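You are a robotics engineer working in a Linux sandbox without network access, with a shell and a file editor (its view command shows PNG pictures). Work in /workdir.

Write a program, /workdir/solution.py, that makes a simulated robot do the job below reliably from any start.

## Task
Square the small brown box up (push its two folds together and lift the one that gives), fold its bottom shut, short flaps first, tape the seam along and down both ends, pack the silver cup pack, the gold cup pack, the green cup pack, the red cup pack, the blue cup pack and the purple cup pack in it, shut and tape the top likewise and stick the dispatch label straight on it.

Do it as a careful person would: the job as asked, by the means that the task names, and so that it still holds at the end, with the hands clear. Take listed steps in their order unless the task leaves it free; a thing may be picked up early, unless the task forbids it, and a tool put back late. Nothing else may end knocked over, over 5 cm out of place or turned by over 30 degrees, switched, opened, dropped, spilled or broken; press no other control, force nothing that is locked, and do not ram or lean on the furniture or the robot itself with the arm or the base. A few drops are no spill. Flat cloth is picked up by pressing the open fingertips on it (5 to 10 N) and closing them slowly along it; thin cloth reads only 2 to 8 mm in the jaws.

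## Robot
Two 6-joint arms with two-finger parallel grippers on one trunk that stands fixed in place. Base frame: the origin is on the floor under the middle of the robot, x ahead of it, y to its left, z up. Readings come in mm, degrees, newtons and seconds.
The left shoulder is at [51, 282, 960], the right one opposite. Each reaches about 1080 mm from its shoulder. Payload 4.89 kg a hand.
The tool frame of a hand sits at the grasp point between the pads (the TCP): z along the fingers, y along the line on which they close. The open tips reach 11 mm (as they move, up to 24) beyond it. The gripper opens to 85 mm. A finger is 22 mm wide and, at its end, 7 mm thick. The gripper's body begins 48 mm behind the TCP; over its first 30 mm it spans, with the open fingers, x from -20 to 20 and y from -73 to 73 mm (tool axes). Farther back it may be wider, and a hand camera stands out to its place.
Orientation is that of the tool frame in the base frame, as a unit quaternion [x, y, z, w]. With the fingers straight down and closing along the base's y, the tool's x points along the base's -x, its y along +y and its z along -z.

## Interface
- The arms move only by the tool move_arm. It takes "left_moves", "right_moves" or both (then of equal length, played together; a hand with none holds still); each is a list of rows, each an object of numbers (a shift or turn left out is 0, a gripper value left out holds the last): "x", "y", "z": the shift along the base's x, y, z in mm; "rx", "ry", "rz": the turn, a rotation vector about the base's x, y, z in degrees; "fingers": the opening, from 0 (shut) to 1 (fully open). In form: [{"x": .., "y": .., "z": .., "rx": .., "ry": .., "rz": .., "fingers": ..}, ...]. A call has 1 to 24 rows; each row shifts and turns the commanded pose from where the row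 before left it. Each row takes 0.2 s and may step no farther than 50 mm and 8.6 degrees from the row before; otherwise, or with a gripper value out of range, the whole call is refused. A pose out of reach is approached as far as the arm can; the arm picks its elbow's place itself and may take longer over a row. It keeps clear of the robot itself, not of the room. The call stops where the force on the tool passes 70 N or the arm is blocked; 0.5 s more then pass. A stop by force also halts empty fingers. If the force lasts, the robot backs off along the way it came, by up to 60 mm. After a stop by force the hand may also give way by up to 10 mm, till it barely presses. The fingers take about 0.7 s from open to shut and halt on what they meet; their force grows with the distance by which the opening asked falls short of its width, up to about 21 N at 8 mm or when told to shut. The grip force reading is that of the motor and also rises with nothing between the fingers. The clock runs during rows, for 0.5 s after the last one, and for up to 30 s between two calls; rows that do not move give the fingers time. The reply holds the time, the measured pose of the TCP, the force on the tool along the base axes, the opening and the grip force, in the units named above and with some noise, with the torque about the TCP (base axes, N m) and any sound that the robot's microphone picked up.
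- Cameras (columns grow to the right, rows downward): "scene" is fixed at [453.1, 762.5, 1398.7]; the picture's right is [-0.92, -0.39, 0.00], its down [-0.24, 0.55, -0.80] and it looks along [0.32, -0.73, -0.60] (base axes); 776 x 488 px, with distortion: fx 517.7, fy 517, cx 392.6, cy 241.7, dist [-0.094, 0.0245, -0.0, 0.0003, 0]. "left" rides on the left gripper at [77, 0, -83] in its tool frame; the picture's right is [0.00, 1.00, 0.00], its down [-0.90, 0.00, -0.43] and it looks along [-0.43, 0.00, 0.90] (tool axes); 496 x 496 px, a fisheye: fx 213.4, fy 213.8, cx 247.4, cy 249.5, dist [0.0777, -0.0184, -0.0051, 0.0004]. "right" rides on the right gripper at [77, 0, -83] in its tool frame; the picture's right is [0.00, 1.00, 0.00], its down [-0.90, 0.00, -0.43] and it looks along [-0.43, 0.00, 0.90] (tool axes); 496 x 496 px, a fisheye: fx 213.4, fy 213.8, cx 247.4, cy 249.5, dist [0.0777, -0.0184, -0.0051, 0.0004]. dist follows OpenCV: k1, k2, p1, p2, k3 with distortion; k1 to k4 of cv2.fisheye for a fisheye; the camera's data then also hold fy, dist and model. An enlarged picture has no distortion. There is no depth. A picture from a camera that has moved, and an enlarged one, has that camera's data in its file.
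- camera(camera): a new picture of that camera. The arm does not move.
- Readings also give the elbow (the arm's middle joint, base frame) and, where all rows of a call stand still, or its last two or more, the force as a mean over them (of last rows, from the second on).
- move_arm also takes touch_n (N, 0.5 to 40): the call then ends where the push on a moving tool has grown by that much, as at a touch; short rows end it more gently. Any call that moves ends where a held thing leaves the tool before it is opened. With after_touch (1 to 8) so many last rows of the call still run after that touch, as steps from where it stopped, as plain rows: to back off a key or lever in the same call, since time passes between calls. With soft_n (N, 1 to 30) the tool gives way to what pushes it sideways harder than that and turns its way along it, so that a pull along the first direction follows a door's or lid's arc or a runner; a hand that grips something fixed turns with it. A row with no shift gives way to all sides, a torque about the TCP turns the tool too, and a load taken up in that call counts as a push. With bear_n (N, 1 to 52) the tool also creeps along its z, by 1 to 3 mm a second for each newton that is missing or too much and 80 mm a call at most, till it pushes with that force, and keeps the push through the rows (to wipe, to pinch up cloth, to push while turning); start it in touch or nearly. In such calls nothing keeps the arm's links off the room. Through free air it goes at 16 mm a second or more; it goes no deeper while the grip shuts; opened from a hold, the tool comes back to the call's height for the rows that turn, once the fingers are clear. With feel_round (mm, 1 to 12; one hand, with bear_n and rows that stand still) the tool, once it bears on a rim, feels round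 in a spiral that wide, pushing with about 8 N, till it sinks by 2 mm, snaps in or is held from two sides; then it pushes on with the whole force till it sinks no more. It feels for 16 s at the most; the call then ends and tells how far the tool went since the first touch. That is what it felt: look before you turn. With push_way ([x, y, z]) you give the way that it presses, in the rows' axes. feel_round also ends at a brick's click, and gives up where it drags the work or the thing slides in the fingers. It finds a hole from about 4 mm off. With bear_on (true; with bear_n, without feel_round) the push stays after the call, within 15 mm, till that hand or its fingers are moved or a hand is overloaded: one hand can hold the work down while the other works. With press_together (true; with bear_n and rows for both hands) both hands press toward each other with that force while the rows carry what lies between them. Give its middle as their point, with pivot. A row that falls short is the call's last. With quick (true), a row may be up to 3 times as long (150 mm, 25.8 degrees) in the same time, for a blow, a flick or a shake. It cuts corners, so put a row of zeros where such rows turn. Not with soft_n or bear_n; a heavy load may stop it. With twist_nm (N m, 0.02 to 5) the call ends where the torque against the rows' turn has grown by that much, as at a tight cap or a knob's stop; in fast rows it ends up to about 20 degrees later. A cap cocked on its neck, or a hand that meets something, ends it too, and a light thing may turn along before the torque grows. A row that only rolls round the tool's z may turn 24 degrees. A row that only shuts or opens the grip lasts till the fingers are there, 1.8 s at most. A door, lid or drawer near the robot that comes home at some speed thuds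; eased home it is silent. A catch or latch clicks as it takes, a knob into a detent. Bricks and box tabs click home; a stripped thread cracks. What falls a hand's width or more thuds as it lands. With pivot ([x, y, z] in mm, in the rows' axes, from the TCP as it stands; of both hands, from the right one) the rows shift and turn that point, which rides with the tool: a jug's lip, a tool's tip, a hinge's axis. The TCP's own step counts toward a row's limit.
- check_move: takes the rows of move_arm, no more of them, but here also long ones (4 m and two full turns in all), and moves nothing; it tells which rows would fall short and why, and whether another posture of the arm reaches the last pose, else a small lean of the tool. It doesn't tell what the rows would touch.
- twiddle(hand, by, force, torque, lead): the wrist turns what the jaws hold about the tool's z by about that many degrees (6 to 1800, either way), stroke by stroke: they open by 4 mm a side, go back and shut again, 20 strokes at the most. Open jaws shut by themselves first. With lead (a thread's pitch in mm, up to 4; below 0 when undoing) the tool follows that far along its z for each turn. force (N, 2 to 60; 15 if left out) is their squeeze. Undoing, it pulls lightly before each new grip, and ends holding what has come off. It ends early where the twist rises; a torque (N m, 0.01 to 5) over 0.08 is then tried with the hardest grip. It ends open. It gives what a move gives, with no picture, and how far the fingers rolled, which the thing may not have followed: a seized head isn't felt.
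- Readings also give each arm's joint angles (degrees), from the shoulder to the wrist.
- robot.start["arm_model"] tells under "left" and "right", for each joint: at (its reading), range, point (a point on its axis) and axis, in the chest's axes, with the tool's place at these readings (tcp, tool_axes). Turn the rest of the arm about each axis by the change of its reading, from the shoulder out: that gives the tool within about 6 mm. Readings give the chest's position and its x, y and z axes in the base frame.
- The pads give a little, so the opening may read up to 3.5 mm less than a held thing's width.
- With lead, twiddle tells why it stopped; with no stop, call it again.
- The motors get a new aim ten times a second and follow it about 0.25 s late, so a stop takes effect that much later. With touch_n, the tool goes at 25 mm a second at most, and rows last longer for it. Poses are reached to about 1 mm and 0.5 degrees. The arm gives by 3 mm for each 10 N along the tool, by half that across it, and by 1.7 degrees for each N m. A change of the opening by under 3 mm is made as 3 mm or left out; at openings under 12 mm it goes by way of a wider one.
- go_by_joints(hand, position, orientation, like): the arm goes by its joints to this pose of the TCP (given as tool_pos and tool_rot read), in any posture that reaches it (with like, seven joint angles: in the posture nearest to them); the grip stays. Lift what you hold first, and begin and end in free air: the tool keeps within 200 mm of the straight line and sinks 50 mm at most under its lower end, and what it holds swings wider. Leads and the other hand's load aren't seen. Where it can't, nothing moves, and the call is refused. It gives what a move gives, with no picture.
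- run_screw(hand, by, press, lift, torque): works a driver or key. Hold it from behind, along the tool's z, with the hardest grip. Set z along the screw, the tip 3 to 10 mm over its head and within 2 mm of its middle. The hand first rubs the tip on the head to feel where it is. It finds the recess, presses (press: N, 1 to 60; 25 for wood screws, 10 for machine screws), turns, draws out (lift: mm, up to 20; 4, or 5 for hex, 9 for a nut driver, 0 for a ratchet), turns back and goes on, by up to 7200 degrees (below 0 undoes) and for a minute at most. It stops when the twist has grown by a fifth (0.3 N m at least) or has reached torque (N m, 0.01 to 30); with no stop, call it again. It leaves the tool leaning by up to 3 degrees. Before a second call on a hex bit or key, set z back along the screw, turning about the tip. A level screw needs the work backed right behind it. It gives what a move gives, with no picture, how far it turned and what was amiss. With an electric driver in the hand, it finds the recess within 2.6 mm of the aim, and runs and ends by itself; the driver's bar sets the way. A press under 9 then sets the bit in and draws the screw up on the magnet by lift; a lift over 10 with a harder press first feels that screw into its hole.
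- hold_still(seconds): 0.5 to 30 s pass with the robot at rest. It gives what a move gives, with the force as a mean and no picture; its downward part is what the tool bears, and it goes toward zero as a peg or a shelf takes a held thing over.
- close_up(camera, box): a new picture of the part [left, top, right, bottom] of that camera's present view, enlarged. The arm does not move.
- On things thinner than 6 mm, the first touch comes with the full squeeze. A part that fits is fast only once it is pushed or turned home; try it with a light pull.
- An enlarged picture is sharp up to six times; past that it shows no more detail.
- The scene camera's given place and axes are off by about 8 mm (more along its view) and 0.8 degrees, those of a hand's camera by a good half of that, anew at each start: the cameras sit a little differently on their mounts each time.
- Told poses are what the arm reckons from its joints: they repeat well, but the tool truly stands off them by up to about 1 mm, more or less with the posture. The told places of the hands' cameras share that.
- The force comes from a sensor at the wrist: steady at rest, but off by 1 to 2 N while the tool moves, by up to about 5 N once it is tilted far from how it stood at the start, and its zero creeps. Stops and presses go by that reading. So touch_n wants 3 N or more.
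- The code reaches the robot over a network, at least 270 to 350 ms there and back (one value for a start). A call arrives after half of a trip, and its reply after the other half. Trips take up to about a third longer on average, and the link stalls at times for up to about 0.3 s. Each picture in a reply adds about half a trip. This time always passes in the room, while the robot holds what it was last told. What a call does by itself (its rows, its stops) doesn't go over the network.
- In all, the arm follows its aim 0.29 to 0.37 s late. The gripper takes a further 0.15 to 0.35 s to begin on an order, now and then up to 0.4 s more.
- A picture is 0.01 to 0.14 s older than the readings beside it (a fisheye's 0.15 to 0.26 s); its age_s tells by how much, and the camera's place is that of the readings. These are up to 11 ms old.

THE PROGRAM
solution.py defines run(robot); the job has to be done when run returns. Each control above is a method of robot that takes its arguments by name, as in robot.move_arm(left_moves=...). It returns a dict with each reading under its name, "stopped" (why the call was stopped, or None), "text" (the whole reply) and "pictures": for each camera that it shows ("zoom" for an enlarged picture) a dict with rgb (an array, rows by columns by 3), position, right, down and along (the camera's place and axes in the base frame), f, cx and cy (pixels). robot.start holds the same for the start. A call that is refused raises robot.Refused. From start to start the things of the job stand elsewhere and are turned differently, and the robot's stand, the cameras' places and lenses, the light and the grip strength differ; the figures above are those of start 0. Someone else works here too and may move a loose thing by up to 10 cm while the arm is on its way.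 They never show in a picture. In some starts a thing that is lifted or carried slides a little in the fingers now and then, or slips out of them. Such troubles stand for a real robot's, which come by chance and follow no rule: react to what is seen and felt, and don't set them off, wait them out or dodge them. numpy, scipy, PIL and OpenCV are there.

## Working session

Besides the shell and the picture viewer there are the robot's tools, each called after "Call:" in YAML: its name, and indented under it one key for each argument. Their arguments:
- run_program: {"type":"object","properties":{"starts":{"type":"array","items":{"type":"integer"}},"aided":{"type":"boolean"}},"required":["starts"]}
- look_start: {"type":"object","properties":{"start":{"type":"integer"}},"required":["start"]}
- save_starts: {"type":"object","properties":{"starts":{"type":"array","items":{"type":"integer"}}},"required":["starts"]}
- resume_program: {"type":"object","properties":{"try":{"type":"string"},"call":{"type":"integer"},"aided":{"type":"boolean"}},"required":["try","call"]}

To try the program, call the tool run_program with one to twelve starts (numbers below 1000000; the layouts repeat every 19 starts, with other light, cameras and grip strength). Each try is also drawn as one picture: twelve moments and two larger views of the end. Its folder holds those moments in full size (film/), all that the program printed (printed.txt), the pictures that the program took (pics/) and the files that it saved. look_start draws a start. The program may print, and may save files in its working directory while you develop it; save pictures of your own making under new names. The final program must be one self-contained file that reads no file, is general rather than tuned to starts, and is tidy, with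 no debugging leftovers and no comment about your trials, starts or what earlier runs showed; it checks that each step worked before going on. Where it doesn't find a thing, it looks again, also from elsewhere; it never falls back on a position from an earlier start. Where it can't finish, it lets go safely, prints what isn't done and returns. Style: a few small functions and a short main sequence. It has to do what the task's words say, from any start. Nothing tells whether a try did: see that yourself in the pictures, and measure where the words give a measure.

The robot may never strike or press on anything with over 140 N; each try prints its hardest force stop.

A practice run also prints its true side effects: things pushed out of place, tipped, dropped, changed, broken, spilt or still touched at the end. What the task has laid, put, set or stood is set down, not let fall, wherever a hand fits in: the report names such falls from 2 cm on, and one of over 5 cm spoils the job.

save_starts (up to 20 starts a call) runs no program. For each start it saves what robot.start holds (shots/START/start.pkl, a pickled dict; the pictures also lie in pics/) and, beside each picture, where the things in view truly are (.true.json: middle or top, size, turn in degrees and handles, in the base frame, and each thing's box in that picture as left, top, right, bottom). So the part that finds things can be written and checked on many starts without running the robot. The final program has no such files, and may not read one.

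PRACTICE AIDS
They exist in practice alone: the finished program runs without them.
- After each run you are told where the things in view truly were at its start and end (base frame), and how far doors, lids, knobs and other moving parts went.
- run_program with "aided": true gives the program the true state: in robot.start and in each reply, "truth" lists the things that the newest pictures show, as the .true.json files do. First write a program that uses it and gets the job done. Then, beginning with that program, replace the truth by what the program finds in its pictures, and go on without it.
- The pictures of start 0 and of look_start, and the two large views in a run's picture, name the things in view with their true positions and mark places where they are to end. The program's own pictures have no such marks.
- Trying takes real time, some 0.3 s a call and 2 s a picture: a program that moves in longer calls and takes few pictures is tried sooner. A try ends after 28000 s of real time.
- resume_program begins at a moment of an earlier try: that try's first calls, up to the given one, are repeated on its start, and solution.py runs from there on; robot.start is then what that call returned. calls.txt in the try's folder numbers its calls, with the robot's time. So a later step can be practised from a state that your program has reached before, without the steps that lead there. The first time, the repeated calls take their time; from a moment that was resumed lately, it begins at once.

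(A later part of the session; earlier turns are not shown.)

```bash
cd /workdir/dev; cat a_base.py b_aid.py
```

```text
"""Squares up a flat carton, tapes its bottom, packs six cup packs, tapes its top and labels it."""
import re
from contextlib import suppress
from functools import partial

import cv2
import numpy as np
from scipy.optimize import least_squares
from scipy.spatial.transform import Rotation

# Lengths are in mm, angles in degrees. A pose is (TCP position, tool axes, finger opening).
TABLE = 740.0
HALF_LONG, HALF_WIDE, WALL, FLAP, CARD = 130.0, 90.0, 101.0, 90.0, 3.6
CUP_WIDE, CUP_HIGH = 52.0, 68.0
HANDS = ("left", "right")
SHOULDER = {"left": np.array([60, 420, 960]), "right": np.array([60, -420, 960])}
X, Y, UP = np.eye(3)


class Trouble(Exception):
    """A step did not work."""


def require(condition, what):
    if not condition:
        raise Trouble(what)


# ---------------------------------------------------------------- geometry

def vec(*values):
    return np.array(values, float)


def unit(v):
    return v / np.linalg.norm(v, axis=-1, keepdims=True)


def sin(angle):
    return np.sin(np.radians(angle))


def cos(angle):
    return np.cos(np.radians(angle))


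def wrap(angle, period=360):
    return (angle + period / 2) % period - period / 2


def heading(azimuth):
    return vec(cos(azimuth), sin(azimuth), 0)


def turn(axis, angle):
    return Rotation.from_rotvec(unit(axis) * angle, degrees=True).as_matrix()


def axes(z, x):
    """The frame with this z and with its x as near to the given one as can be."""
    z = unit(z)
    x = unit(x - z * (x @ z))
    return np.column_stack([x, np.cross(z, x), z])


def hand(camera, toward=0, lean=0):
    """Fingers down, the camera at one azimuth, the wrist leaning toward another."""
    return turn(heading(toward + 90), lean) @ axes(-UP, heading(camera))


def to_shoulder(side, pose):
    """From the wrist to the point that the arm swings about."""
    return SHOULDER[side] - (pose[0] - 242 * pose[1][:, 2])


def overreach(side, pose):
    return max(0.0, np.linalg.norm(to_shoulder(side, pose)) - 908)


def within_reach(side, pose):
    return shifted(pose, unit(to_shoulder(side, pose) * (1, 1, 0)) * overreach(side, pose))


def reaching(side, point, camera):
    """Fingers down, the wrist leaning toward the shoulder where the point is far from it."""
    upright = (point + 50 * UP, hand(camera))
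    dx, dy, _ = to_shoulder(side, upright)
    return hand(camera, np.degrees(np.arctan2(dy, dx)), min(30, overreach(side, upright) / 3))


def facing(point, target, camera, opening=1.0):
    """The pose at the point with the fingers toward the target, which the hand's camera then sees well."""
    return point, axes(target - point, heading(camera)), opening


def finger_reach(opening):
    return 11 + 13 * np.sqrt(1 - opening ** 2)


def tip_at(point, R, opening, edge=0):
    """The pose with the fingertips at the point, or with their edge at tool x = edge."""
    return point - R @ vec(edge, 0, finger_reach(opening)), R, opening


def tip_on(point, normal, R, opening):
    """The pose whose fingertips just rest on a plane."""
    rise = 11 * abs(R[:, 0] @ normal) + (7 + 42.5 * opening) * abs(R[:, 1] @ normal)
    return tip_at(point + normal * rise, R, opening)


def shifted(pose, by):
    return (pose[0] + by, *pose[1:])


def raised(pose, height):
    return shifted(pose, UP * height)


def at_height(pose, z):
    return raised(pose, z - pose[0][2])


def withdrawn(pose, distance):
    return shifted(pose, -pose[1][:, 2] * distance)


def opened(pose, opening):
    return pose[0], pose[1], opening


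class Place:
    """A level frame: u along its yaw, n to the left of that, z up."""

    def __init__(self, x, y, z, yaw):
        self.origin, self.yaw = vec(x, y, z), yaw
        self.R = turn(UP, yaw)
        self.u, self.n = self.R[:, 0], self.R[:, 1]

    def at(self, u=0, n=0, z=0):
        return self.origin + self.R @ vec(u, n, z)

    def hand(self, camera, toward=0, lean=0):
        return hand(self.yaw + camera, self.yaw + toward, lean)

    def toward(self, other, share):
        return Place(*(self.origin + share * (other.origin - self.origin)), self.yaw + share * (other.yaw - self.yaw))

    def near(self, other, distance, angle):
        return np.linalg.norm((self.origin - other.origin)[:2]) < distance and abs(self.yaw - other.yaw) < angle

    def discs(self, spots):
        """From (u, n, radius) to (x, y, radius)."""
        return np.array([(*self.at(u, n)[:2], radius) for u, n, radius in spots])

    def gap(self, half_u, half_n, discs):
        """The room between a rectangle round this place and the nearest of the discs."""
        out = abs((discs[:, :2] - self.origin[:2]) @ self.R[:2, :2]) - (half_u, half_n)
        return (np.linalg.norm(np.maximum(out, 0), axis=1) + np.minimum(out.max(1), 0) - discs[:, 2]).min(initial=999)


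# ---------------------------------------------------------------- motion

WORK_AREA = vec(705, 170, 860)
HOME = {"left": facing(vec(600, 400, 1100), WORK_AREA, 165), "right": facing(vec(570, -90, 1100), WORK_AREA, 200)}


class Arms:
    """Moves the two hands through lists of poses, keeps the latest readings and takes pictures."""

    def __init__(self, robot):
        self.robot, self.reply = robot, robot.start
        self.aim = {h: self.pose(h) for h in HANDS}
        self.heard, self.holds = [], dict.fromkeys(HANDS, False)
        self.mount = {h: np.zeros(6) for h in HANDS}
        self.cast = {h: np.zeros(2) for h in HANDS}

    def read(self, side, name):
        return np.array(self.reply[f"{side}_{name}"], float)

    def pose(self, side):
        return (self.read(side, "tool_pos"), Rotation.from_quat(self.read(side, "tool_rot")).as_matrix(),
                float(np.clip(self.width(side) / 85, 0, 1)))

    def width(self, side):
        return float(self.read(side, "gripper_width"))

    def force(self, side):
        return self.read(side, "contact_force")

    def rest(self, seconds=0.5):
        self.reply = self.robot.hold_still(seconds=seconds)

    def views(self, *sides):
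        """Pictures from hands at rest in free air, whose aim is set right at the same time."""
        self.rest()
        self.aim.update({h: opened(self.pose(h), self.aim[h][2]) for h in sides})
        return [View(self.robot.camera(camera=h)["pictures"][h], h, self.mount[h], self.cast[h]) for h in sides]

    def grip(self, opening, *sides):
        self.reply = self.robot.move_arm(**{f"{h}_moves": [{"fingers": float(opening)}] for h in sides})
        self.holds.update({h: opening < self.aim[h][2] for h in sides})
        self.aim.update({h: opened(self.aim[h], opening) for h in sides})

    def _steps(self, ways, step, swing):
        """Cuts the ways into poses that lie one row apart."""
        last, steps = {h: self.aim[h] for h in ways}, []
        for i in range(max(map(len, ways.values()))):
            goal = {h: way[min(i, len(way) - 1)] for h, way in ways.items()}
            shift = {h: goal[h][0] - last[h][0] for h in ways}
            spin = {h: Rotation.from_matrix(goal[h][1] @ last[h][1].T).as_rotvec() for h in ways}
            size = max(max(np.linalg.norm(shift[h]) / step, np.degrees(np.linalg.norm(spin[h])) / swing) for h in ways)
            for s in np.linspace(0, 1, max(1, int(np.ceil(size - 1e-6))) + 1)[1:]:
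                steps.append({h: (last[h][0] + s * shift[h], Rotation.from_rotvec(s * spin[h]).as_matrix() @ last[h][1],
                                  goal[h][2]) for h in ways})
            last = goal
        return steps

    def _rows(self, side, poses):
        rows = []
        for a, b in zip([self.aim[side]] + poses, poses):
            change = np.r_[b[0] - a[0], Rotation.from_matrix(b[1] @ a[1].T).as_rotvec(degrees=True)]
            rows.append(dict(zip(("x", "y", "z", "rx", "ry", "rz"), map(float, change)), fingers=float(b[2])))
        return rows

    def move(self, step=40, swing=8, touch=None, **ways):
        """Follows the ways (left=[pose, ...], right=[...]). With touch (N), tells whether something was met."""
        options = {"touch_n": touch} if touch else {}
        steps = self._steps(ways, step, swing)
        while steps:
            batch = steps[:int(np.ceil(len(steps) / np.ceil(len(steps) / 24)))]
            rows = {f"{h}_moves": self._rows(h, [s[h] for s in batch]) for h in ways}
            self.reply = self.robot.move_arm(**rows, **options)
            self.heard += re.findall(r"\w+", self.reply["text"].partition("heard:")[2].partition("\n")[0])
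            why = self.reply["stopped"]
            require("out of reach" not in self.reply["text"], "a pose is out of reach")
            if not why:
                self.aim.update(batch[-1])
                steps = steps[len(batch):]
                continue
            self.aim.update({h: opened(self.pose(h), batch[0][h][2]) for h in ways})
            if "as much as was asked" in why:
                return True
            require("left the tool" in why, why)
            done = int(why.split("row")[1].split()[0].strip(":"))
            rest = steps[min(done, len(batch)) - 1:]
            steps = self._steps({h: [s[h] for s in rest] for h in ways}, step * 1.1 if step < 40 else step, swing)
        return False

    def both(self, *pairs, sides=HANDS, **how):
        """Like move, through poses that are given as {"left": pose, "right": pose}."""
        return self.move(**{h: [pair[h] for pair in pairs] for h in sides}, **how)

    def rise(self, height, *sides):
        self.move(**{h: [raised(self.aim[h], height)] for h in sides})

    def home(self, *sides, back=0):
        """Straight up, then to where the hands overlook the work."""
        over = {h: within_reach(h, at_height(self.aim[h], max(1040, self.aim[h][0][2]))) for h in sides}
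        self.move(**{h: [over[h], shifted(HOME[h], vec(-back, 0, back))] for h in sides})


import json, pickle, base64
from PIL import Image
LOG = open('log.txt', 'w')
np.set_printoptions(precision=1, suppress=True, linewidth=200)
RESUME = None
STOP_AT = None
def log(*a):
    LOG.write(' '.join(str(x) for x in a) + '\n'); LOG.flush()
def note(arms, tag, hs=HANDS):
    L = arms.reply
    log(tag, '#%d t=%.0f' % (arms.robot.n, L['time_s']), *[('| %s e%s F%s w%.1f' % (h[0], arms.pose(h)[0] - arms.aim[h][0], L[h + '_contact_force'], L[h + '_gripper_width'])).replace(', ', ',') for h in hs])
def truth(arms, key, cam=None):
    if cam: arms.robot.camera(camera=cam)
    T = arms.robot.T
    if not T: return
    if key == 'box':
        t = T.get('small brown box inside', {}); u = T.get('small brown box', {})
        log('     T#%d' % arms.robot.n, ' '.join('%s=%.0f' % (''.join(w[0] for w in n.split()[3:]), t['now']) for n, t in sorted(T.items()) if 'now' in t), '| in', t.get('top'), t.get('yaw'), '| front', u.get('centre'), u.get('yaw'), u.get('tilt'))
    else:
        for n, t in T.items():
            if key in n and (key != 'red' or 'cup' in n): log('     T#%d' % arms.robot.n, n, *[t[k] for k in ('centre', 'yaw', 'tilt', 'handles') if k in t])
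def snap(arms, name, *cams, keys=()):
    for c in cams or ('scene',): arms.robot.camera(camera=c)
    log('   snap', name, '#%d' % arms.robot.n)
    for k in keys or (name,): truth(arms, k)
def true_seat(arms):
    t = arms.robot.T.get('red tape gun')
    if not t or 'handles' not in t: return None
    p, R, _ = arms.pose('left'); G = R @ GRASP[1].T; o = p - G @ GRASP[0]
    h, c = (np.array(t['handles'][0]) - o) @ G, (np.array(t['centre']) - o) @ G
    return 'h%s c%s swing %.1f' % (h, c - (93.5, 17.5, 0), np.degrees(np.arctan2(c[2] - h[2], c[0] - h[0])))
def true_sag(arms):
    p = arms.pose('right')[0]; c = [(np.array(t['centre']) + (0, 0, 20) - p, t['tilt']) for n, t in arms.robot.T.items() if 'cup pack' in n]
    return '%s t%s' % min(c, key=lambda a: np.linalg.norm(a[0])) if c else None
class Tap:
    """logs stops and sounds of every call"""
    def __init__(s, r): s.r = r; s.start = r.start; s.Refused = r.Refused; s.n = 0; s.T = {}; s.last = ''
    def __getattr__(s, n):
        def f(**k):
            r = getattr(s.r, n)(**k); s.n += 1
            if n in ('camera', 'close_up'):
                if s.last != 'camera': s.T = {}
                s.T.update({t['name']: t for t in r.get('truth', []) or []})
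            s.last = n
            extra = [l[:150] for l in r.get('text', '').split('\n') if l and not l.startswith(('time_s', 'left', 'right', 'chest', 'stop'))] if n not in ('camera', 'close_up') else []
            if r.get('stopped'): extra.append(r['stopped'][:90])
            if extra: log('   ! #%d' % s.n, n, r.get('time_s'), *extra)
            return r
        return f
def begin(arms, bench, todo):
    P = lambda p: p and (*p.origin.tolist(), float(p.yaw))
    state = dict(mount=arms.mount, cast=arms.cast, aim=arms.aim, step=len(STEPS) - len(todo), n=arms.robot.n, cups=bench.cups, wall_angle=bench.wall_angle,
                 **{k: P(getattr(bench, k)) for k in ('gun', 'label', 'box')})
    pickle.dump(state, open('state%d.pkl' % state['step'], 'wb'))
    log('== STEP', state['step'], todo[0][0], '#%d' % arms.robot.n, 't=%.0f' % arms.reply['time_s'])
    if state['step'] == STOP_AT: raise SystemExit
def resumed(arms, todo):
    if not RESUME: return None
    s = pickle.loads(base64.b64decode(RESUME)); bench = Bench.__new__(Bench)
    arms.mount, arms.cast, arms.aim, arms.robot.n = s['mount'], s['cast'], s['aim'], s['n']
    bench.cups, bench.wall_angle = s['cups'], s['wall_angle']
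    for k in ('gun', 'label', 'box'): setattr(bench, k, s[k] and Place(*s[k]))
    del todo[:s['step']]
    return bench
```

```bash
cd /workdir/dev; cat b_eyes.py c_find.py
```

```text
# ---------------------------------------------------------------- seeing

CARD_TINT = vec(0.17, -0.38)


class View:
    """A hand camera's picture. Its tint is the logarithm of red and of blue over green."""

    def __init__(self, picture, side, mount, cast):
        self.picture, self.side, self.mount = picture, side, mount
        logs = np.log(cv2.GaussianBlur(np.asarray(picture["rgb"], np.float32), (0, 0), 0.7) + 8)
        self.light = logs.mean(2)
        self.tint = logs[..., ::2] - logs[..., 1:2] - cast.astype(np.float32)
        rows, columns = np.indices(self.light.shape)
        self.clear = (np.hypot(rows - picture["cy"], columns - picture["cx"]) < 240) & (rows < 385)

    def channel(self, colour):
        """Above zero where the picture has that colour."""
        red, blue = self.tint[..., 0], self.tint[..., 1]
        if colour == "white":
            return (self.light - np.maximum(cv2.dilate(self.light, np.ones((31, 31))), 4.7) + 0.3) / 2
        return {"brown": red - blue - 0.38, "red": red + blue / 2 - 0.35}[colour]

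    def local(self, points, mount=None):
        """From the base frame to the camera's, with the error of its mount (shift, turn) taken out."""
        mount = self.mount if mount is None else mount
        told = np.array([self.picture[k] for k in ("right", "down", "along")])
        return ((points - self.picture["position"]) @ told.T - mount[:3]) @ Rotation.from_rotvec(mount[3:], degrees=True).as_matrix()

    def pixels(self, local):
        p, off = self.picture, np.hypot(local[..., 0], local[..., 1]) + 1e-9
        angle = np.arctan2(off, local[..., 2])
        scale = angle * np.polyval([*p["dist"][::-1], 1], angle ** 2) / off
        return local[..., :2] * scale[..., None] * vec(p["f"], p["fy"]) + vec(p["cx"], p["cy"])

    def sample(self, image, pixels):
        """The image at these pixels; NaN where the camera does not see."""
        image = np.where(self.clear.reshape(*self.clear.shape, *[1] * (image.ndim - 2)), image, np.nan)
        return cv2.remap(image.astype(np.float32), pixels.astype(np.float32), None, cv2.INTER_LINEAR, borderValue=[np.nan] * 4)

    def outline(self, corners):
        """Points round the outline of a convex solid, as blends of its corners, with the outward ways in the picture."""
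        flat = corners @ axes(corners.mean(0), X)
        ring = cv2.convexHull((flat[:, :2] / flat[:, 2:]).astype(np.float32), returnPoints=False)[:, 0]
        ends, blends, onward = np.eye(len(corners)), [], []
        for a, b in zip(ring, np.roll(ring, -1)):
            count = max(1, int(np.linalg.norm(self.pixels(corners[a]) - self.pixels(corners[b])) / 4))
            mixes = [(count - i - 0.5) * ends[a] + (i + 0.5) * ends[b] for i in range(count)] / np.linalg.norm(corners, axis=1)
            blends += list(mixes / mixes.sum(1, keepdims=True))
            onward += [unit(corners[b] - corners[a])] * count
        points = np.array(blends) @ corners
        along = unit(self.pixels(points + onward) - self.pixels(points))
        return np.array(blends), np.column_stack([along[:, 1], -along[:, 0]])

    def border(self, corners, colour, reach):
        """Where the colour ends within reach (pixels) of the outline, and how much of the outline is in view."""
        blends, outward = self.outline(corners)
        start, offsets = self.pixels(blends @ corners), np.arange(-reach - 3, reach + 3.1, 0.5)
        lines = self.sample(self.channel(colour), start[:, None] + offsets[:, None] * outward[:, None])
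        inside = np.clip(0.5 + 8 * lines, 0, 1)
        fall = np.nan_to_num((lines[:, 4:-8] - lines[:, 8:-4]) * inside[:, :-12] * (1 - inside[:, 12:]))
        fall = np.maximum(fall, 0) * (1 - 0.5 * (offsets[6:-6] / reach) ** 2)
        peak = np.maximum(fall - 0.7 * fall.max(1, keepdims=True), 1e-9)
        peak *= abs(offsets[6:-6] - offsets[6:-6][fall.argmax(1), None]) < 2
        offset, found = peak @ offsets[6:-6] / peak.sum(1), fall.max(1) > 0.04
        seen = np.isfinite(lines[:, len(offsets) // 2]).sum()
        return blends[found], (start + offset[:, None] * outward)[found], outward[found], seen


def fit(views, model, start, spread, colour, reaches=(30, 20, 12, 6, 3, 3)):
    """Varies the values till the solids of model(view, values) fill the colour's patch in all views.

    Gives the values and the share of the outline that lies on the patch's border."""
    start, spread, values = vec(*start), vec(*spread), vec(*start)
    for reach in reaches:
        borders = [[v.border(solid, colour, reach) for solid in model(v, values)] for v in views]

        def misses(trial):
            return np.concatenate([((v.pixels(blends @ solid) - pixels) * outward).sum(1)
                                   for v, found in zip(views, borders)
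                                   for solid, (blends, pixels, outward, _) in zip(model(v, trial), found)])

        def costs(trial):
            miss = misses(trial) / (reach / 4)
            return np.r_[np.sign(miss) * np.sqrt(np.log1p(miss ** 2)) / 2, (trial - start) / spread]

        values = least_squares(costs, values, x_scale=spread, max_nfev=15).x
    seen = sum(border[3] for found in borders for border in found)
    return values, (abs(misses(values)) < 2).sum() / max(seen, 30)


def level_grid(middle, half, step):
    """Points on the level plane through the middle: x grows with the column, y with the row."""
    xs, ys = np.meshgrid(*[np.arange(-h, h + 1, step) for h in half])
    return middle + np.dstack([xs, ys, 0 * xs])


def placed(solid, x, y, z, yaw):
    return solid @ turn(UP, yaw).T + vec(x, y, z)


def search(view, solids, colour, middle, half, yaws, step=4):
    """The (x, y, yaw) near the middle at which the solids, seen from above, best match a patch of the colour."""
    size = int(np.abs(np.vstack(solids)[:, :2]).max() * 1.25 / step) + 6
    grid = level_grid(middle + np.vstack(solids)[:, 2].max() * UP, np.add(half, size * step), step)
    patch = view.sample(view.channel(colour), view.pixels(view.local(grid)))
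    patch, best = np.nan_to_num(np.clip(8 * patch, -1, 1)), []
    for yaw in yaws:
        shape = np.zeros((2 * size + 1, 2 * size + 1), np.float32)
        for solid in solids:
            cv2.fillConvexPoly(shape, cv2.convexHull(np.int32(placed(solid, 0, 0, 0, yaw)[:, :2] / step + size + 0.5)), 1)
        band = cv2.dilate(shape, np.ones((9, 9))) - shape
        match = cv2.matchTemplate(patch, shape / shape.sum() - band / band.sum(), cv2.TM_CCORR)
        row, column = np.unravel_index(match.argmax(), match.shape)
        best.append((match.max(), *grid[row + size, column + size, :2], yaw))
    return max(best)[1:]


def locate(views, solids, colour, guess, half, swing, least=0.6):
    """The place of a thing that lies within half (x, y) and swing (yaw) of the guess, or None."""
    z = guess.origin[2]
    rough = search(views[0], solids, colour, guess.origin, half, guess.yaw + np.arange(-swing, swing + 1, 5))
    (x, y, yaw), share = fit(views, lambda v, q: [v.local(placed(s, q[0], q[1], z, q[2])) for s in solids],
                             rough, (50, 50, 20), colour, (12, 6, 3, 3))
    log("   locate", colour, vec(x, y, yaw), round(share, 2))  # dev
    return Place(x, y, z, yaw) if share > least else None


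def block(us, ns, zs):
    return np.array([(u, n, z) for u in us for n in ns for z in zs], float)


def rounded_block(low, high, radius):
    insets = [(0, 1, 1), (1, 0, 1), (1, 1, 0), (0.3, 0.3, 1), (0.3, 1, 0.3), (1, 0.3, 0.3)]
    return np.vstack([block(*zip(low + radius * vec(*inset), high - radius * vec(*inset))) for inset in insets])


FLAT_BOX = np.vstack([block([-218], [-141.5, 141.5], [0, 14]), block([218], [-141.5, 141.5], [0, 4])])
HANDLE = rounded_block(vec(-59, -10.7, -18), vec(72.5, 10.7, 15), 5)
HUB = np.array([vec(130.3, 26.8, 23) + 36.7 * heading(a) for a in range(0, 360, 15)])
LABEL = block([-59.5, 59.5], [-46.5, 46.5], [-2])


def lying_shape(wall_angle):
    bottom = block([-HALF_LONG - 2, HALF_LONG + 2], [-141, 141], [0])
    return np.vstack([bottom, bottom + vec(-180 * cos(wall_angle), 0, 180 * sin(wall_angle) + 2 * CARD)])


def standing_shape(height):
    return block([-HALF_LONG - 2, HALF_LONG + 2], [-HALF_WIDE - CARD, HALF_WIDE + CARD], [0, height])


def locate_box(views, shape, guess, size):
    """The place of the box with this shape near the guess, and the size that fits it, or (None, None)."""
    for shift in (0, 0), (70, 0), (-70, 0), (0, 70), (0, -70):
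        start = (*(guess.origin[:2] + shift), guess.yaw, size)
        (x, y, yaw, seen), share = fit(views, lambda v, q: [v.local(placed(shape(q[3]), q[0], q[1], TABLE, q[2]))],
                                       start, (50, 50, 20, 30), "brown")
        log("   box", shape.__name__, vec(x, y, yaw, seen), round(share, 2))  # dev
        if share > 0.5:
            return Place(x, y, guess.origin[2], yaw), seen
    return None, None


CUP_TINTS = {"silver": (-0.09, -0.12), "gold": (0.07, -0.44), "green": (-0.33, -0.37),
             "red": (0.36, -0.16), "blue": (-0.21, 0.15), "purple": (0.10, 0.19)}
RIM_HIGH, RIM_RADIUS = 63, 25


def round_tops(view, grid):
    """For each point of a 1 mm grid, how much of a cup pack's rim shows round it, and the tint within."""
    top = view.sample(np.dstack([3 * view.tint, view.light]), view.pixels(view.local(grid)))
    slopes = [np.nan_to_num(cv2.Sobel(cv2.GaussianBlur(top, (0, 0), 1), -1, *way) / 8) for way in ((1, 0), (0, 1))]
    rim = np.zeros(grid.shape[:2], np.float32)
    for c, s, _ in map(heading, range(0, 360, 10)):
        across, along = (np.linalg.norm(a * slopes[0] + b * slopes[1], axis=2) for a, b in ((c, s), (-s, c)))
        inward = np.array([[1, 0, -RIM_RADIUS * c], [0, 1, -RIM_RADIUS * s]])
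        rim += cv2.warpAffine(np.tanh((across - along) / 0.05), inward, grid.shape[1::-1]) / 36
    within = cv2.circle(np.zeros((45, 45), np.float32), (22, 22), 22, 1, -1)
    return rim, cv2.filter2D(np.nan_to_num(top[..., :2] / 3), -1, within / within.sum())


def locate_cups(views, colours, middle, half):
    """The feet of those upright cup packs that stand on the middle's level, within half (x, y) of it."""
    grid = level_grid(middle + RIM_HIGH * UP, np.add(half, 30), 1)
    tops, feet = [round_tops(view, grid) for view in views], {}
    for colour in colours:
        likely = np.max([rim - 3 * np.linalg.norm(tint - CUP_TINTS[colour], axis=2) for rim, tint in tops], 0)
        log("   cup", colour, grid[np.unravel_index(likely.argmax(), likely.shape)], round(likely.max(), 2))  # dev
        if likely.max() > 0.45:
            feet[colour] = grid[np.unravel_index(likely.argmax(), likely.shape)] - RIM_HIGH * UP
    return feet


# ---------------------------------------------------------------- finding the things

FLAT_AREA, GUN_AREA, LABEL_AREA = Place(750, 200, TABLE, 90), Place(720, 590, TABLE + 29, -10), Place(1000, -120, TABLE + 75, 0)
CUP_AREA = vec(790, -150, TABLE)
GUN_LOOKS = [facing(vec(*at), vec(790, 570, TABLE), camera)
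             for *at, camera in ((690, 560, 1040, 180), (650, 660, 1080, 200), (720, 460, 1080, 150))]
LABEL_LOOKS = [facing(vec(*at), LABEL_AREA.origin, camera)
               for *at, camera in ((830, -140, 1000, 180), (780, -220, 1040, 220), (780, -60, 1040, 160))]
CUP_LOOKS = [facing(vec(*at), vec(x, -150, TABLE), camera)
             for *at, x, camera in ((700, -160, 1030, 760, 200), (820, -170, 1020, 900, 180), (740, -200, 1030, 790, 270))]
FLAT_LOOKS = {side: [facing(vec(*at), FLAT_AREA.origin, camera) for *at, camera in looks] for side, looks in (
    ("left", ((740, 300, 1030, 90), (680, 260, 1030, 180), (760, 220, 1030, 270))),
    ("right", ((660, -20, 1020, 120), (620, 20, 1020, 210), (640, 80, 1020, 300))))}


def look_from(arms, side, poses):
    for pose in poses:
        arms.move(**{side: [pose]})
        yield arms.views(side)[0]


def calibrate(arms):
    """Sees the flat box from all round with each hand, and so learns how the cameras sit and how they tint."""
    for _ in range(3):
        arms.home(*HANDS)
        views = list(look_from(arms, "right", FLAT_LOOKS["right"]))
        arms.home("right")
        views += look_from(arms, "left", FLAT_LOOKS["left"])
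        arms.home("left")
        rough = search(views[4], [FLAT_BOX], "brown", FLAT_AREA.origin, (170, 220), range(50, 131, 5))
        found, share = fit(views, lambda v, q: [v.local(placed(FLAT_BOX, q[0], q[1], TABLE, q[2]),
                                                        q[3:9] if v.side == "left" else q[9:])],
                           (*rough, *[0] * 12), (100, 100, 30) + (4, 4, 4, 0.4, 0.4, 0.4) * 2, "brown")
        log("   calibrated", found, round(share, 2))  # dev
        if share > 0.75:
            break
    require(share > 0.75, "the flat box is not to be seen")
    card = level_grid(vec(*found[:2], TABLE + 8), (110, 110), 10)
    for side, mount, own in (("left", found[3:9], views[3:]), ("right", found[9:], views[:3])):
        arms.mount[side] = mount
        arms.cast[side] = np.nanmedian([v.sample(v.tint, v.pixels(v.local(card))) for v in own], (0, 1, 2)) - CARD_TINT


def find_thing(arms, side, looks, name, *how):
    for view in look_from(arms, side, looks):
        place = locate([view], *how)
        if place:
            return place
    raise Trouble(f"the {name} is not to be seen")


def find_flat_box(arms):
    return find_thing(arms, "left", [FLAT_LOOKS["left"][1], HOME["left"]], "flat box",
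                      [FLAT_BOX], "brown", FLAT_AREA, (170, 220), 40)


def find_gun(arms):
    return find_thing(arms, "left", GUN_LOOKS, "tape gun", [HANDLE, HUB], "red", GUN_AREA, (200, 220), 60)


def find_label(arms):
    return find_thing(arms, "right", LABEL_LOOKS, "label", [LABEL], "white", LABEL_AREA, (130, 170), 50)


def find_cups(arms, colours):
    cups = {}
    for height in (0, 50):
        views = list(look_from(arms, "right", [raised(pose, height) for pose in CUP_LOOKS]))
        cups = {**locate_cups(views, colours, CUP_AREA, (260, 220)), **cups}
        if len(cups) == len(colours):
            break
    return cups


def find_box(arms, shape, guess, size, sides=HANDS):
    """Looks from the hands' waiting places and, failing that, from farther off."""
    for back in (0, 70):
        arms.home(*sides, back=back)
        box, seen = locate_box(arms.views(*sides), shape, guess, size)
        truth(arms, "box")  # dev
        if box:
            break
    return box, seen


def find_standing_box(arms, guess, top, trouble, sides=HANDS):
    """The box, which has to reach up to top above its flaps' hinges."""
    height = guess.origin[2] - TABLE + top
    box, seen = find_box(arms, standing_shape, guess, height, sides)
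    require(box and abs(seen - height) < 12, trouble)
    return box


class Bench:
    """Where the things are."""

    def __init__(self, arms):
        calibrate(arms)
        self.gun, self.label, self.cups = find_gun(arms), find_label(arms), find_cups(arms, CUP_TINTS)
        self.box = self.wall_angle = None
        arms.home("right")

    def things(self, but=None):
        """Discs that cover the tape gun, the label's feeder and the cup packs."""
        gun = [(u, 0, 18) for u in (-45, -15, 15, 45)] + [(80, 10, 30), (129, 25, 58), (190, -15, 30), (235, -32, 18)]
        feeder = [(u, n, 38) for u in (-3, 57) for n in (-30, 30)]
        cups = [(*foot[:2], CUP_WIDE / 2) for colour, foot in self.cups.items() if colour != but]
        return np.vstack([self.gun.discs(gun), self.label.discs(feeder), *cups])

    def room_for_box(self, x, y, z, yaw, margin):
        """That place, or as far to the left of it as the cup packs make it necessary."""
        places = [Place(x, y + shift, z, yaw) for shift in range(0, 61, 5)]
        return max(places, key=lambda place: min(margin, place.gap(HALF_LONG + CARD, HALF_WIDE + CARD, self.things())))
```

```bash
cd /workdir/dev; sed -n 1,330p d_steps.py
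```

```text
# ---------------------------------------------------------------- squaring the box

UPSIDE_DOWN, UPRIGHT = TABLE + FLAP + WALL + 1, TABLE + WALL + 2


def slide_route(flat, things):
    """The way for the flat box to where both hands reach its folds, clear of the other things."""
    def room(place):
        return min(25, place.gap(222, 143, things))

    def crowding(route):
        return sum((25 - room(a.toward(b, s))) ** 2 for a, b in zip(route, route[1:]) for s in np.linspace(0, 1, 8))

    goal = max((Place(715, y, TABLE, 90) for y in range(130, 291, 5)),
               key=lambda g: min(room(g), Place(*g.at(23), 90).gap(273, 35, things)) - abs(g.origin[1] - 200) / 50)
    return min(([flat, Place(*flat.at(aside), flat.yaw), goal] for aside in (0, 15, 30, -15)), key=crowding)


def on_flat_box(flat, height):
    poses = {}
    for side, u, camera in (("left", 120, 0), ("right", -120, 180)):
        point = flat.at(u, 0, height)
        poses[side] = tip_on(point, UP, reaching(side, point, flat.yaw + camera), 0.5)
    return poses


def slide_flat_box(arms, bench):
    """Presses on the flat box with both hands and slides it till it lies well for squaring."""
    for _ in range(5):
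        flat = find_flat_box(arms)
        truth(arms, "box")  # dev
        route = slide_route(flat, bench.things())
        if flat.near(route[-1], 10, 3):
            return flat
        arms.both(on_flat_box(flat, 170), on_flat_box(flat, 70))
        still = locate(arms.views(*HANDS), [FLAT_BOX], "brown", flat, (30, 30), 5, 0.35)
        if still and still.near(flat, 8, 2):
            log("   route", *[vec(*p.origin[:2], p.yaw) for p in route], round(route[-1].gap(222, 143, bench.things())))  # dev
            arms.both(on_flat_box(flat, 20))
            arms.both(on_flat_box(flat, 0), step=6)
            note(arms, "pressed")  # dev
            arms.both(*[on_flat_box(place, 0) for place in route[1:]], step=8, swing=2)
            arms.both(on_flat_box(route[-1], 60), step=20)
        arms.home(*HANDS)
    raise Trouble("the flat box does not slide")


def squaring_poses(flat, angle):
    """The left hand backs the left fold, the right one lifts the right fold till the short walls stand at the angle."""
    squeeze = np.interp(angle, [8, 32], [1, 0])
    drift = -110 * np.interp(angle, [30, 120], [0, 1])
    lean = np.interp(angle, [45, 118], [0, 44])
    height = 2 + 22 * sin(lean)
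    overhang = max(0, height - CARD) * np.tan(np.radians(max(0, angle - 90)))
    left = flat.at(220 - 9 * squeeze + CARD * sin(angle) + overhang + drift, 0, height)
    right = flat.at(-218 + 8 * squeeze + 180 * (1 - cos(angle)) - CARD * sin(angle) + 8 * min(0, cos(angle)) + drift,
                    0, max(2, 180 * sin(angle) - 4.3))
    return {"left": tip_at(left, flat.hand(0, 0, lean), 0.5, -11),
            "right": tip_at(right, flat.hand(180, 180, np.interp(angle, [70, 118], [0, 15])), 0.5, -11)}


def lift_fold(arms, flat):
    """Pushes the folds together and lifts the right one, well past square, so that the box stays open."""
    def beside(distance, height=2):
        return {h: tip_at(flat.at(s * distance, 0, height), flat.hand(90 - 90 * s), 0.5) for h, s in zip(HANDS, (1, -1))}

    arms.both(beside(237, 170), beside(237, 30))
    arms.both(beside(237), step=12)
    arms.both(beside(221.5), step=2)
    arms.rest()
    note(arms, "squeezed")  # dev
    arms.both(*[squaring_poses(flat, a) for a in (4, 6, 8, 12, 16, 20, 24, 28, 32)], step=4, swing=4)
    arms.both(*[squaring_poses(flat, a) for a in (*range(36, 91, 6), 97, 104, 111, 118)], step=8, swing=4)
    arms.rest(4)
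    note(arms, "over")  # dev
    arms.move(step=12, right=[tip_at(flat.at(-325.5 + 180 * (1 - cos(a)) - CARD * sin(a), 0, 180 * sin(a) - 4.3),
                                     flat.hand(180), 0.5, -11) for a in range(105, 44, -10)])
    arms.move(left=[shifted(arms.aim["left"], 20 * flat.u + 100 * UP)],
              right=[shifted(arms.aim["right"], -15 * flat.u + 70 * UP)])
    return Place(*flat.at(-17.5), flat.yaw)


def square_up(arms, bench):
    for _ in range(3):
        bench.box, bench.wall_angle = find_box(arms, lying_shape, lift_fold(arms, slide_flat_box(arms, bench)), 55)
        if bench.box and bench.wall_angle > 30:
            return
    raise Trouble("the box does not open")


def flap_grips(rim, R, wall_angle=90, out=0, opening=0.0):
    """Both hands on the short bottom flaps of a box that lies along y, and is then turned by R about its rim's middle."""
    across = vec(0, -cos(wall_angle), sin(wall_angle))
    grips = {}
    for side, sign, dip in (("left", 1, 28), ("right", -1, 12)):
        tool = axes(X * cos(dip) - across * sin(dip), -across)
        point = vec(-78, sign * (HALF_LONG + CARD / 2), 0) + 15 * across - out * tool[:, 2]
        grips[side] = rim + R @ point, R @ tool, opening
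    return grips


def tip_up(arms, lying, wall_angle, goal):
    """Takes the lying box by its short bottom flaps, works its corners square and stands it bottom up at the goal."""
    def on_table(angle, lift=0, **how):
        rim = vec(-47, -HALF_WIDE * cos(angle), CARD + HALF_WIDE * sin(angle) + lift)
        return flap_grips(lying.origin + R0 @ rim, R0, angle, **how)

    def tipped(pitch, angle=90, lift=10):
        rim = start + (goal.origin - start) * pitch / 90
        rim[2] = TABLE + 93.6 * cos(pitch) + 188 * sin(pitch) + lift
        yaw = np.interp(pitch, [0, 30, 90], [lying.yaw, 90, goal.yaw])
        return flap_grips(rim, turn(UP, yaw - 90) @ turn(Y, pitch), angle)

    R0 = turn(UP, lying.yaw - 90)
    start = lying.origin - 47 * R0[:, 0]
    before = on_table(wall_angle, out=70, opening=0.6)
    arms.both({h: (vec(*before[h][0][:2], 980), hand(180), 0.6) for h in HANDS}, before)
    arms.both(on_table(wall_angle, opening=0.6), step=15)
    arms.grip(0, *HANDS)
    note(arms, "flaps gripped")  # dev
    arms.both(*[on_table(a, 2) for a in np.linspace(wall_angle, 90, 4)[1:]], step=10)
    arms.both(*[tipped(p) for p in (0, 10, 20, 30)], step=20, swing=5)
    arms.both(*[tipped(30, a) for a in (105, 120, 135, 142)], step=10)
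    arms.rest(3)
    note(arms, "worked")  # dev
    arms.both(*[tipped(30, a) for a in (135, 120, 105, 90)], step=10)
    arms.both(*[tipped(p) for p in range(40, 91, 10)], step=20, swing=5)
    arms.both(tipped(90, lift=0.5), step=3)
    note(arms, "stood")  # dev
    arms.grip(0.5, *HANDS)
    arms.both({h: (arms.aim[h][0] + 55 * UP, goal.hand(90), 0.5) for h in HANDS})


def set_by_flaps(arms, box, goal, way):
    """Takes the open box by two upright flaps (the left hand's at the azimuth way), sets it at the goal and finds it."""
    def grips(share, lift, opening):
        at = box.toward(goal, share)
        out = heading(at.yaw + way) * ((HALF_LONG if way == 0 else HALF_WIDE) + CARD / 2)
        return {h: (at.at(z=75 + lift) + s * out, at.hand(way + 90), opening) for h, s in zip(HANDS, (1, -1))}

    arms.both(grips(0, 55, 0.6))
    arms.both(grips(0, 0, 0.6), step=15)
    arms.grip(0, *HANDS)
    note(arms, "regripped")  # dev
    arms.both(*[grips(s, 4, 0) for s in np.linspace(0, 1, 7)], step=12, swing=5)
    arms.both(grips(1, 0, 0), step=3)
    arms.grip(0.5, *HANDS)
    arms.both(grips(1, 50, 0.5))
    return find_standing_box(arms, goal, FLAP, "the box does not stand open where it was set")


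def stand_up(arms, bench):
    goal = bench.room_for_box(705, 160, UPSIDE_DOWN, 70, 30)
    tip_up(arms, bench.box, bench.wall_angle, goal)
    box = find_standing_box(arms, goal, FLAP, "the box does not stand")
    bench.box = set_by_flaps(arms, box, bench.room_for_box(705, 150, UPSIDE_DOWN, 36, 18), 0)


# ---------------------------------------------------------------- folding the flaps

def on_flap(box, way, angle, R, opening, along=0, off=-2, lever=None):
    """Fingertips on the flap of the wall at azimuth way, folded by the angle. The lever shortens as it folds."""
    out = heading(box.yaw + way)
    normal = out * cos(angle) + UP * sin(angle)
    hinge = box.at(0, along, -4) + out * HALF_LONG if way in (0, 180) else box.at(along) + out * HALF_WIDE
    lever = lever or np.interp(angle, [0, 60, 90, 160], [78, 56, 52, 45])
    return tip_on(hinge + lever * (UP * cos(angle) - out * sin(angle)) + normal * (CARD + off), normal, R, opening)


def short_flaps(box, angle, off=-2):
    return {"left": on_flap(box, 0, angle, box.hand(0, 180, np.interp(angle, [0, 60], [10, 3])), 0.4, off=off),
            "right": on_flap(box, 180, angle, box.hand(180, 180, np.interp(angle, [100, 150], [20, 5])), 0.4, off=off)}


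def long_flaps(box, angle, off=-2):
    return {"left": on_flap(box, 90, angle, box.hand(90, 90, 30), 0.4, -25, off),
            "right": on_flap(box, -90, angle, box.hand(-90, -145, 18), 0.3, -20, off)}


def crease_short_flaps(arms, box, seconds, sides=HANDS):
    """Folds them on, far into the box, so that they spring back to level."""
    arms.both(*[short_flaps(box, a) for a in (120, 135, 150, 160)], step=8, sides=sides)
    arms.rest(seconds)
    note(arms, "creased")  # dev
    arms.both(*[short_flaps(box, a) for a in (145, 130, 110, 90, 70)], step=15, sides=sides)
    arms.rise(95, *sides)


def fold_long_flaps(arms, box, *sides):
    """Tells whether they went down; a short flap that has sprung up stops them."""
    outside = long_flaps(box, 0, 20)
    arms.both({h: raised(outside[h], 50) for h in sides}, outside, sides=sides)
    if arms.both(*[long_flaps(box, a) for a in (0, 15, 30)], step=5, touch=15, sides=sides):
        arms.both(outside, step=10, sides=sides)
        arms.rise(60, *sides)
        return False
    arms.both(*[long_flaps(box, a) for a in (45, 60, 75, 90)], long_flaps(box, 90, -10), step=7, sides=sides)
    arms.rest(2)
    note(arms, "long flaps down")  # dev
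    return True


def hold_seam(arms, box):
    """Changes to one finger of the right hand on each long flap, and finds the box shut."""
    def over(height, way=-135):
        return tip_at(box.at(38, 0, CARD + height), box.hand(way, way, 35), 1.0, 11)

    arms.both({h: raised(pose, 90) for h, pose in long_flaps(box, 90).items()}, step=15)
    arms.home("left")
    arms.move(right=[over(100), over(62)])
    arms.move(right=[over(28), over(6, -119)], step=8, swing=4)
    arms.move(right=[over(-10, -119)], step=3)
    note(arms, "seam held")  # dev
    return find_standing_box(arms, box, CARD, "the flaps do not lie shut", ["left"])


def fold_bottom(arms, bench):
    for seconds in (5, 12):
        box = bench.box
        outside = short_flaps(box, 0, 15)
        arms.both({h: raised(outside[h], 55) for h in HANDS}, outside)
        arms.both(*[short_flaps(box, a) for a in range(0, 106, 15)], step=8)
        crease_short_flaps(arms, box, seconds)
        if fold_long_flaps(arms, box, *HANDS):
            bench.box = hold_seam(arms, box)
            return
        bench.box = find_standing_box(arms, box, FLAP, "the box has given way")
    raise Trouble("the short flaps do not stay down")


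def fold_top(arms, bench):
    """The goods keep the near short flap from being creased, so the right hand holds it till a long flap covers it."""
    def flaps(angle, off=-2):
        R = box.hand(180, 180, np.interp(angle, [0, 100], [20, 50]))
        near = on_flap(box, 180, angle, R, 0.0, np.interp(angle, [0, 90], [0, -40]), off,
                       np.interp(angle, [0, 60, 100], [78, 52, 34]))
        return {**short_flaps(box, angle, off), "right": near}

    box = set_by_flaps(arms, bench.box, Place(705, 150, UPRIGHT, 36), 90)
    outside = flaps(0, 15)
    arms.both({h: raised(outside[h], 55) for h in HANDS}, outside)
    arms.both(*[flaps(a) for a in range(0, 106, 15)], step=8)
    arms.move(right=[flaps(105, -8)["right"]], step=3)
    crease_short_flaps(arms, box, 5, ["left"])
    require(fold_long_flaps(arms, box, "left"), "a short flap is in the way of the long ones")
    arms.move(right=[withdrawn(arms.aim["right"], 40), withdrawn(arms.aim["right"], 130)], step=20)
    require(fold_long_flaps(arms, box, "right"), "a short flap is in the way of the long ones")
    bench.box = hold_seam(arms, box)


# ---------------------------------------------------------------- taping

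ROLLER, ROLL_RIM = vec(237, -34, 0), vec(143, 78, -24)
GRASP = (vec(50, 0, 3), axes(vec(cos(60), 0, -sin(60)), -X))


def gun_hand(origin, G, held=GRASP, opening=0.0):
    """The hand's pose for the gun with its handle's middle at origin and with axes G."""
    return origin + G @ held[0], G @ held[1], opening


def roller_at(box, held, u, z, slope, n=0):
    """The hand's pose for the gun upright over the seam, its handle rising by slope from the way it goes."""
    G = axes(box.n, -(box.u * cos(slope) + UP * sin(slope)))
    return gun_hand(box.at(u, n, z) - G @ ROLLER, G, held)


def gun_tipped(gun, held, angle, lift=0):
    """The hand's pose for the gun tipped up on the rim of its roll. Lifted level, it would swing down in the jaws."""
    G = turn(UP, np.interp(angle, [0, 72], [gun.yaw, 15])) @ turn(heading(-15), -angle)
    return gun_hand(gun.at(*ROLL_RIM[:2], max(0, 5 - 0.7 * angle) - 29 + lift) - G @ ROLL_RIM, G, held)


def slipped(slide, swing, aside=0, twist=0):
    return GRASP[0] + vec(slide, aside, 0), turn(Y, swing) @ turn(UP, twist) @ GRASP[1]


def handle_seat(arms):
    """How the left hand sits on the handle as its camera sees it (see slipped); NaN where it is far from the grasp."""
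    def model(view, seat):
        held = slipped(*seat)
        return [view.local(position + (HANDLE - held[0]) @ held[1] @ R.T)]

    views, (position, R, _) = arms.views("left"), arms.pose("left")
    seat, share = fit(views, model, (0, 0, 0, 0), (5, 5, 2, 2), "red", (60, 40, 30, 20, 12, 6, 3, 3))
    log("   seat", seat, round(share, 2), "grip", arms.reply["left_grip_force"], "true", true_seat(arms))  # dev
    return seat if share > 0.3 else seat * np.nan


def grasp_gun(arms):
    """Finds the gun, sees from close by that it still lies there, and grips its handle."""
    for _ in range(4):
        gun = find_gun(arms)
        grasp = gun_hand(gun.origin, gun.R, opening=1.0)
        arms.move(left=[raised(grasp, 110), raised(grasp, 70)])
        close = locate(arms.views("left"), [HANDLE, HUB], "red", gun, (30, 30), 10)
        truth(arms, "gun")  # dev
        if close and close.near(gun, 10, 4):
            grasp = gun_hand(close.origin, close.R, opening=1.0)
            arms.move(left=[raised(grasp, 25), grasp], step=12)
            arms.grip(0, "left")
            if abs(arms.width("left") - 22) < 4:
                return close
            arms.grip(1, "left")
        arms.rise(120, "left")
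    raise Trouble("the tape gun is not to be gripped")


def feel(arms, free, guess, force, give):
    """Tells how far beyond the guess the left hand has to go to push with the force; give is in mm per newton."""
    way = unit(guess[0] - free[0])
    arms.move(left=[free], step=6, swing=4)
    arms.rest()
    zero = arms.force("left")
    for farther in range(-3, 19, 3):
        arms.move(left=[shifted(guess, farther * way)], step=4)
        arms.rest()
        push = (zero - arms.force("left")) @ way
        log("   feel", round(farther, 1), round(push, 1))  # dev
        if push > 4:
            farther += give * (force - push)
            arms.move(left=[shifted(guess, farther * way)], step=4)
            return farther
    raise Trouble("the box is not where it was seen")


def roll_tape(arms, box, held, leg):
    """Rolls the tape up the near end from leg below its edge, along the seam and down the far end, and cuts it."""
```

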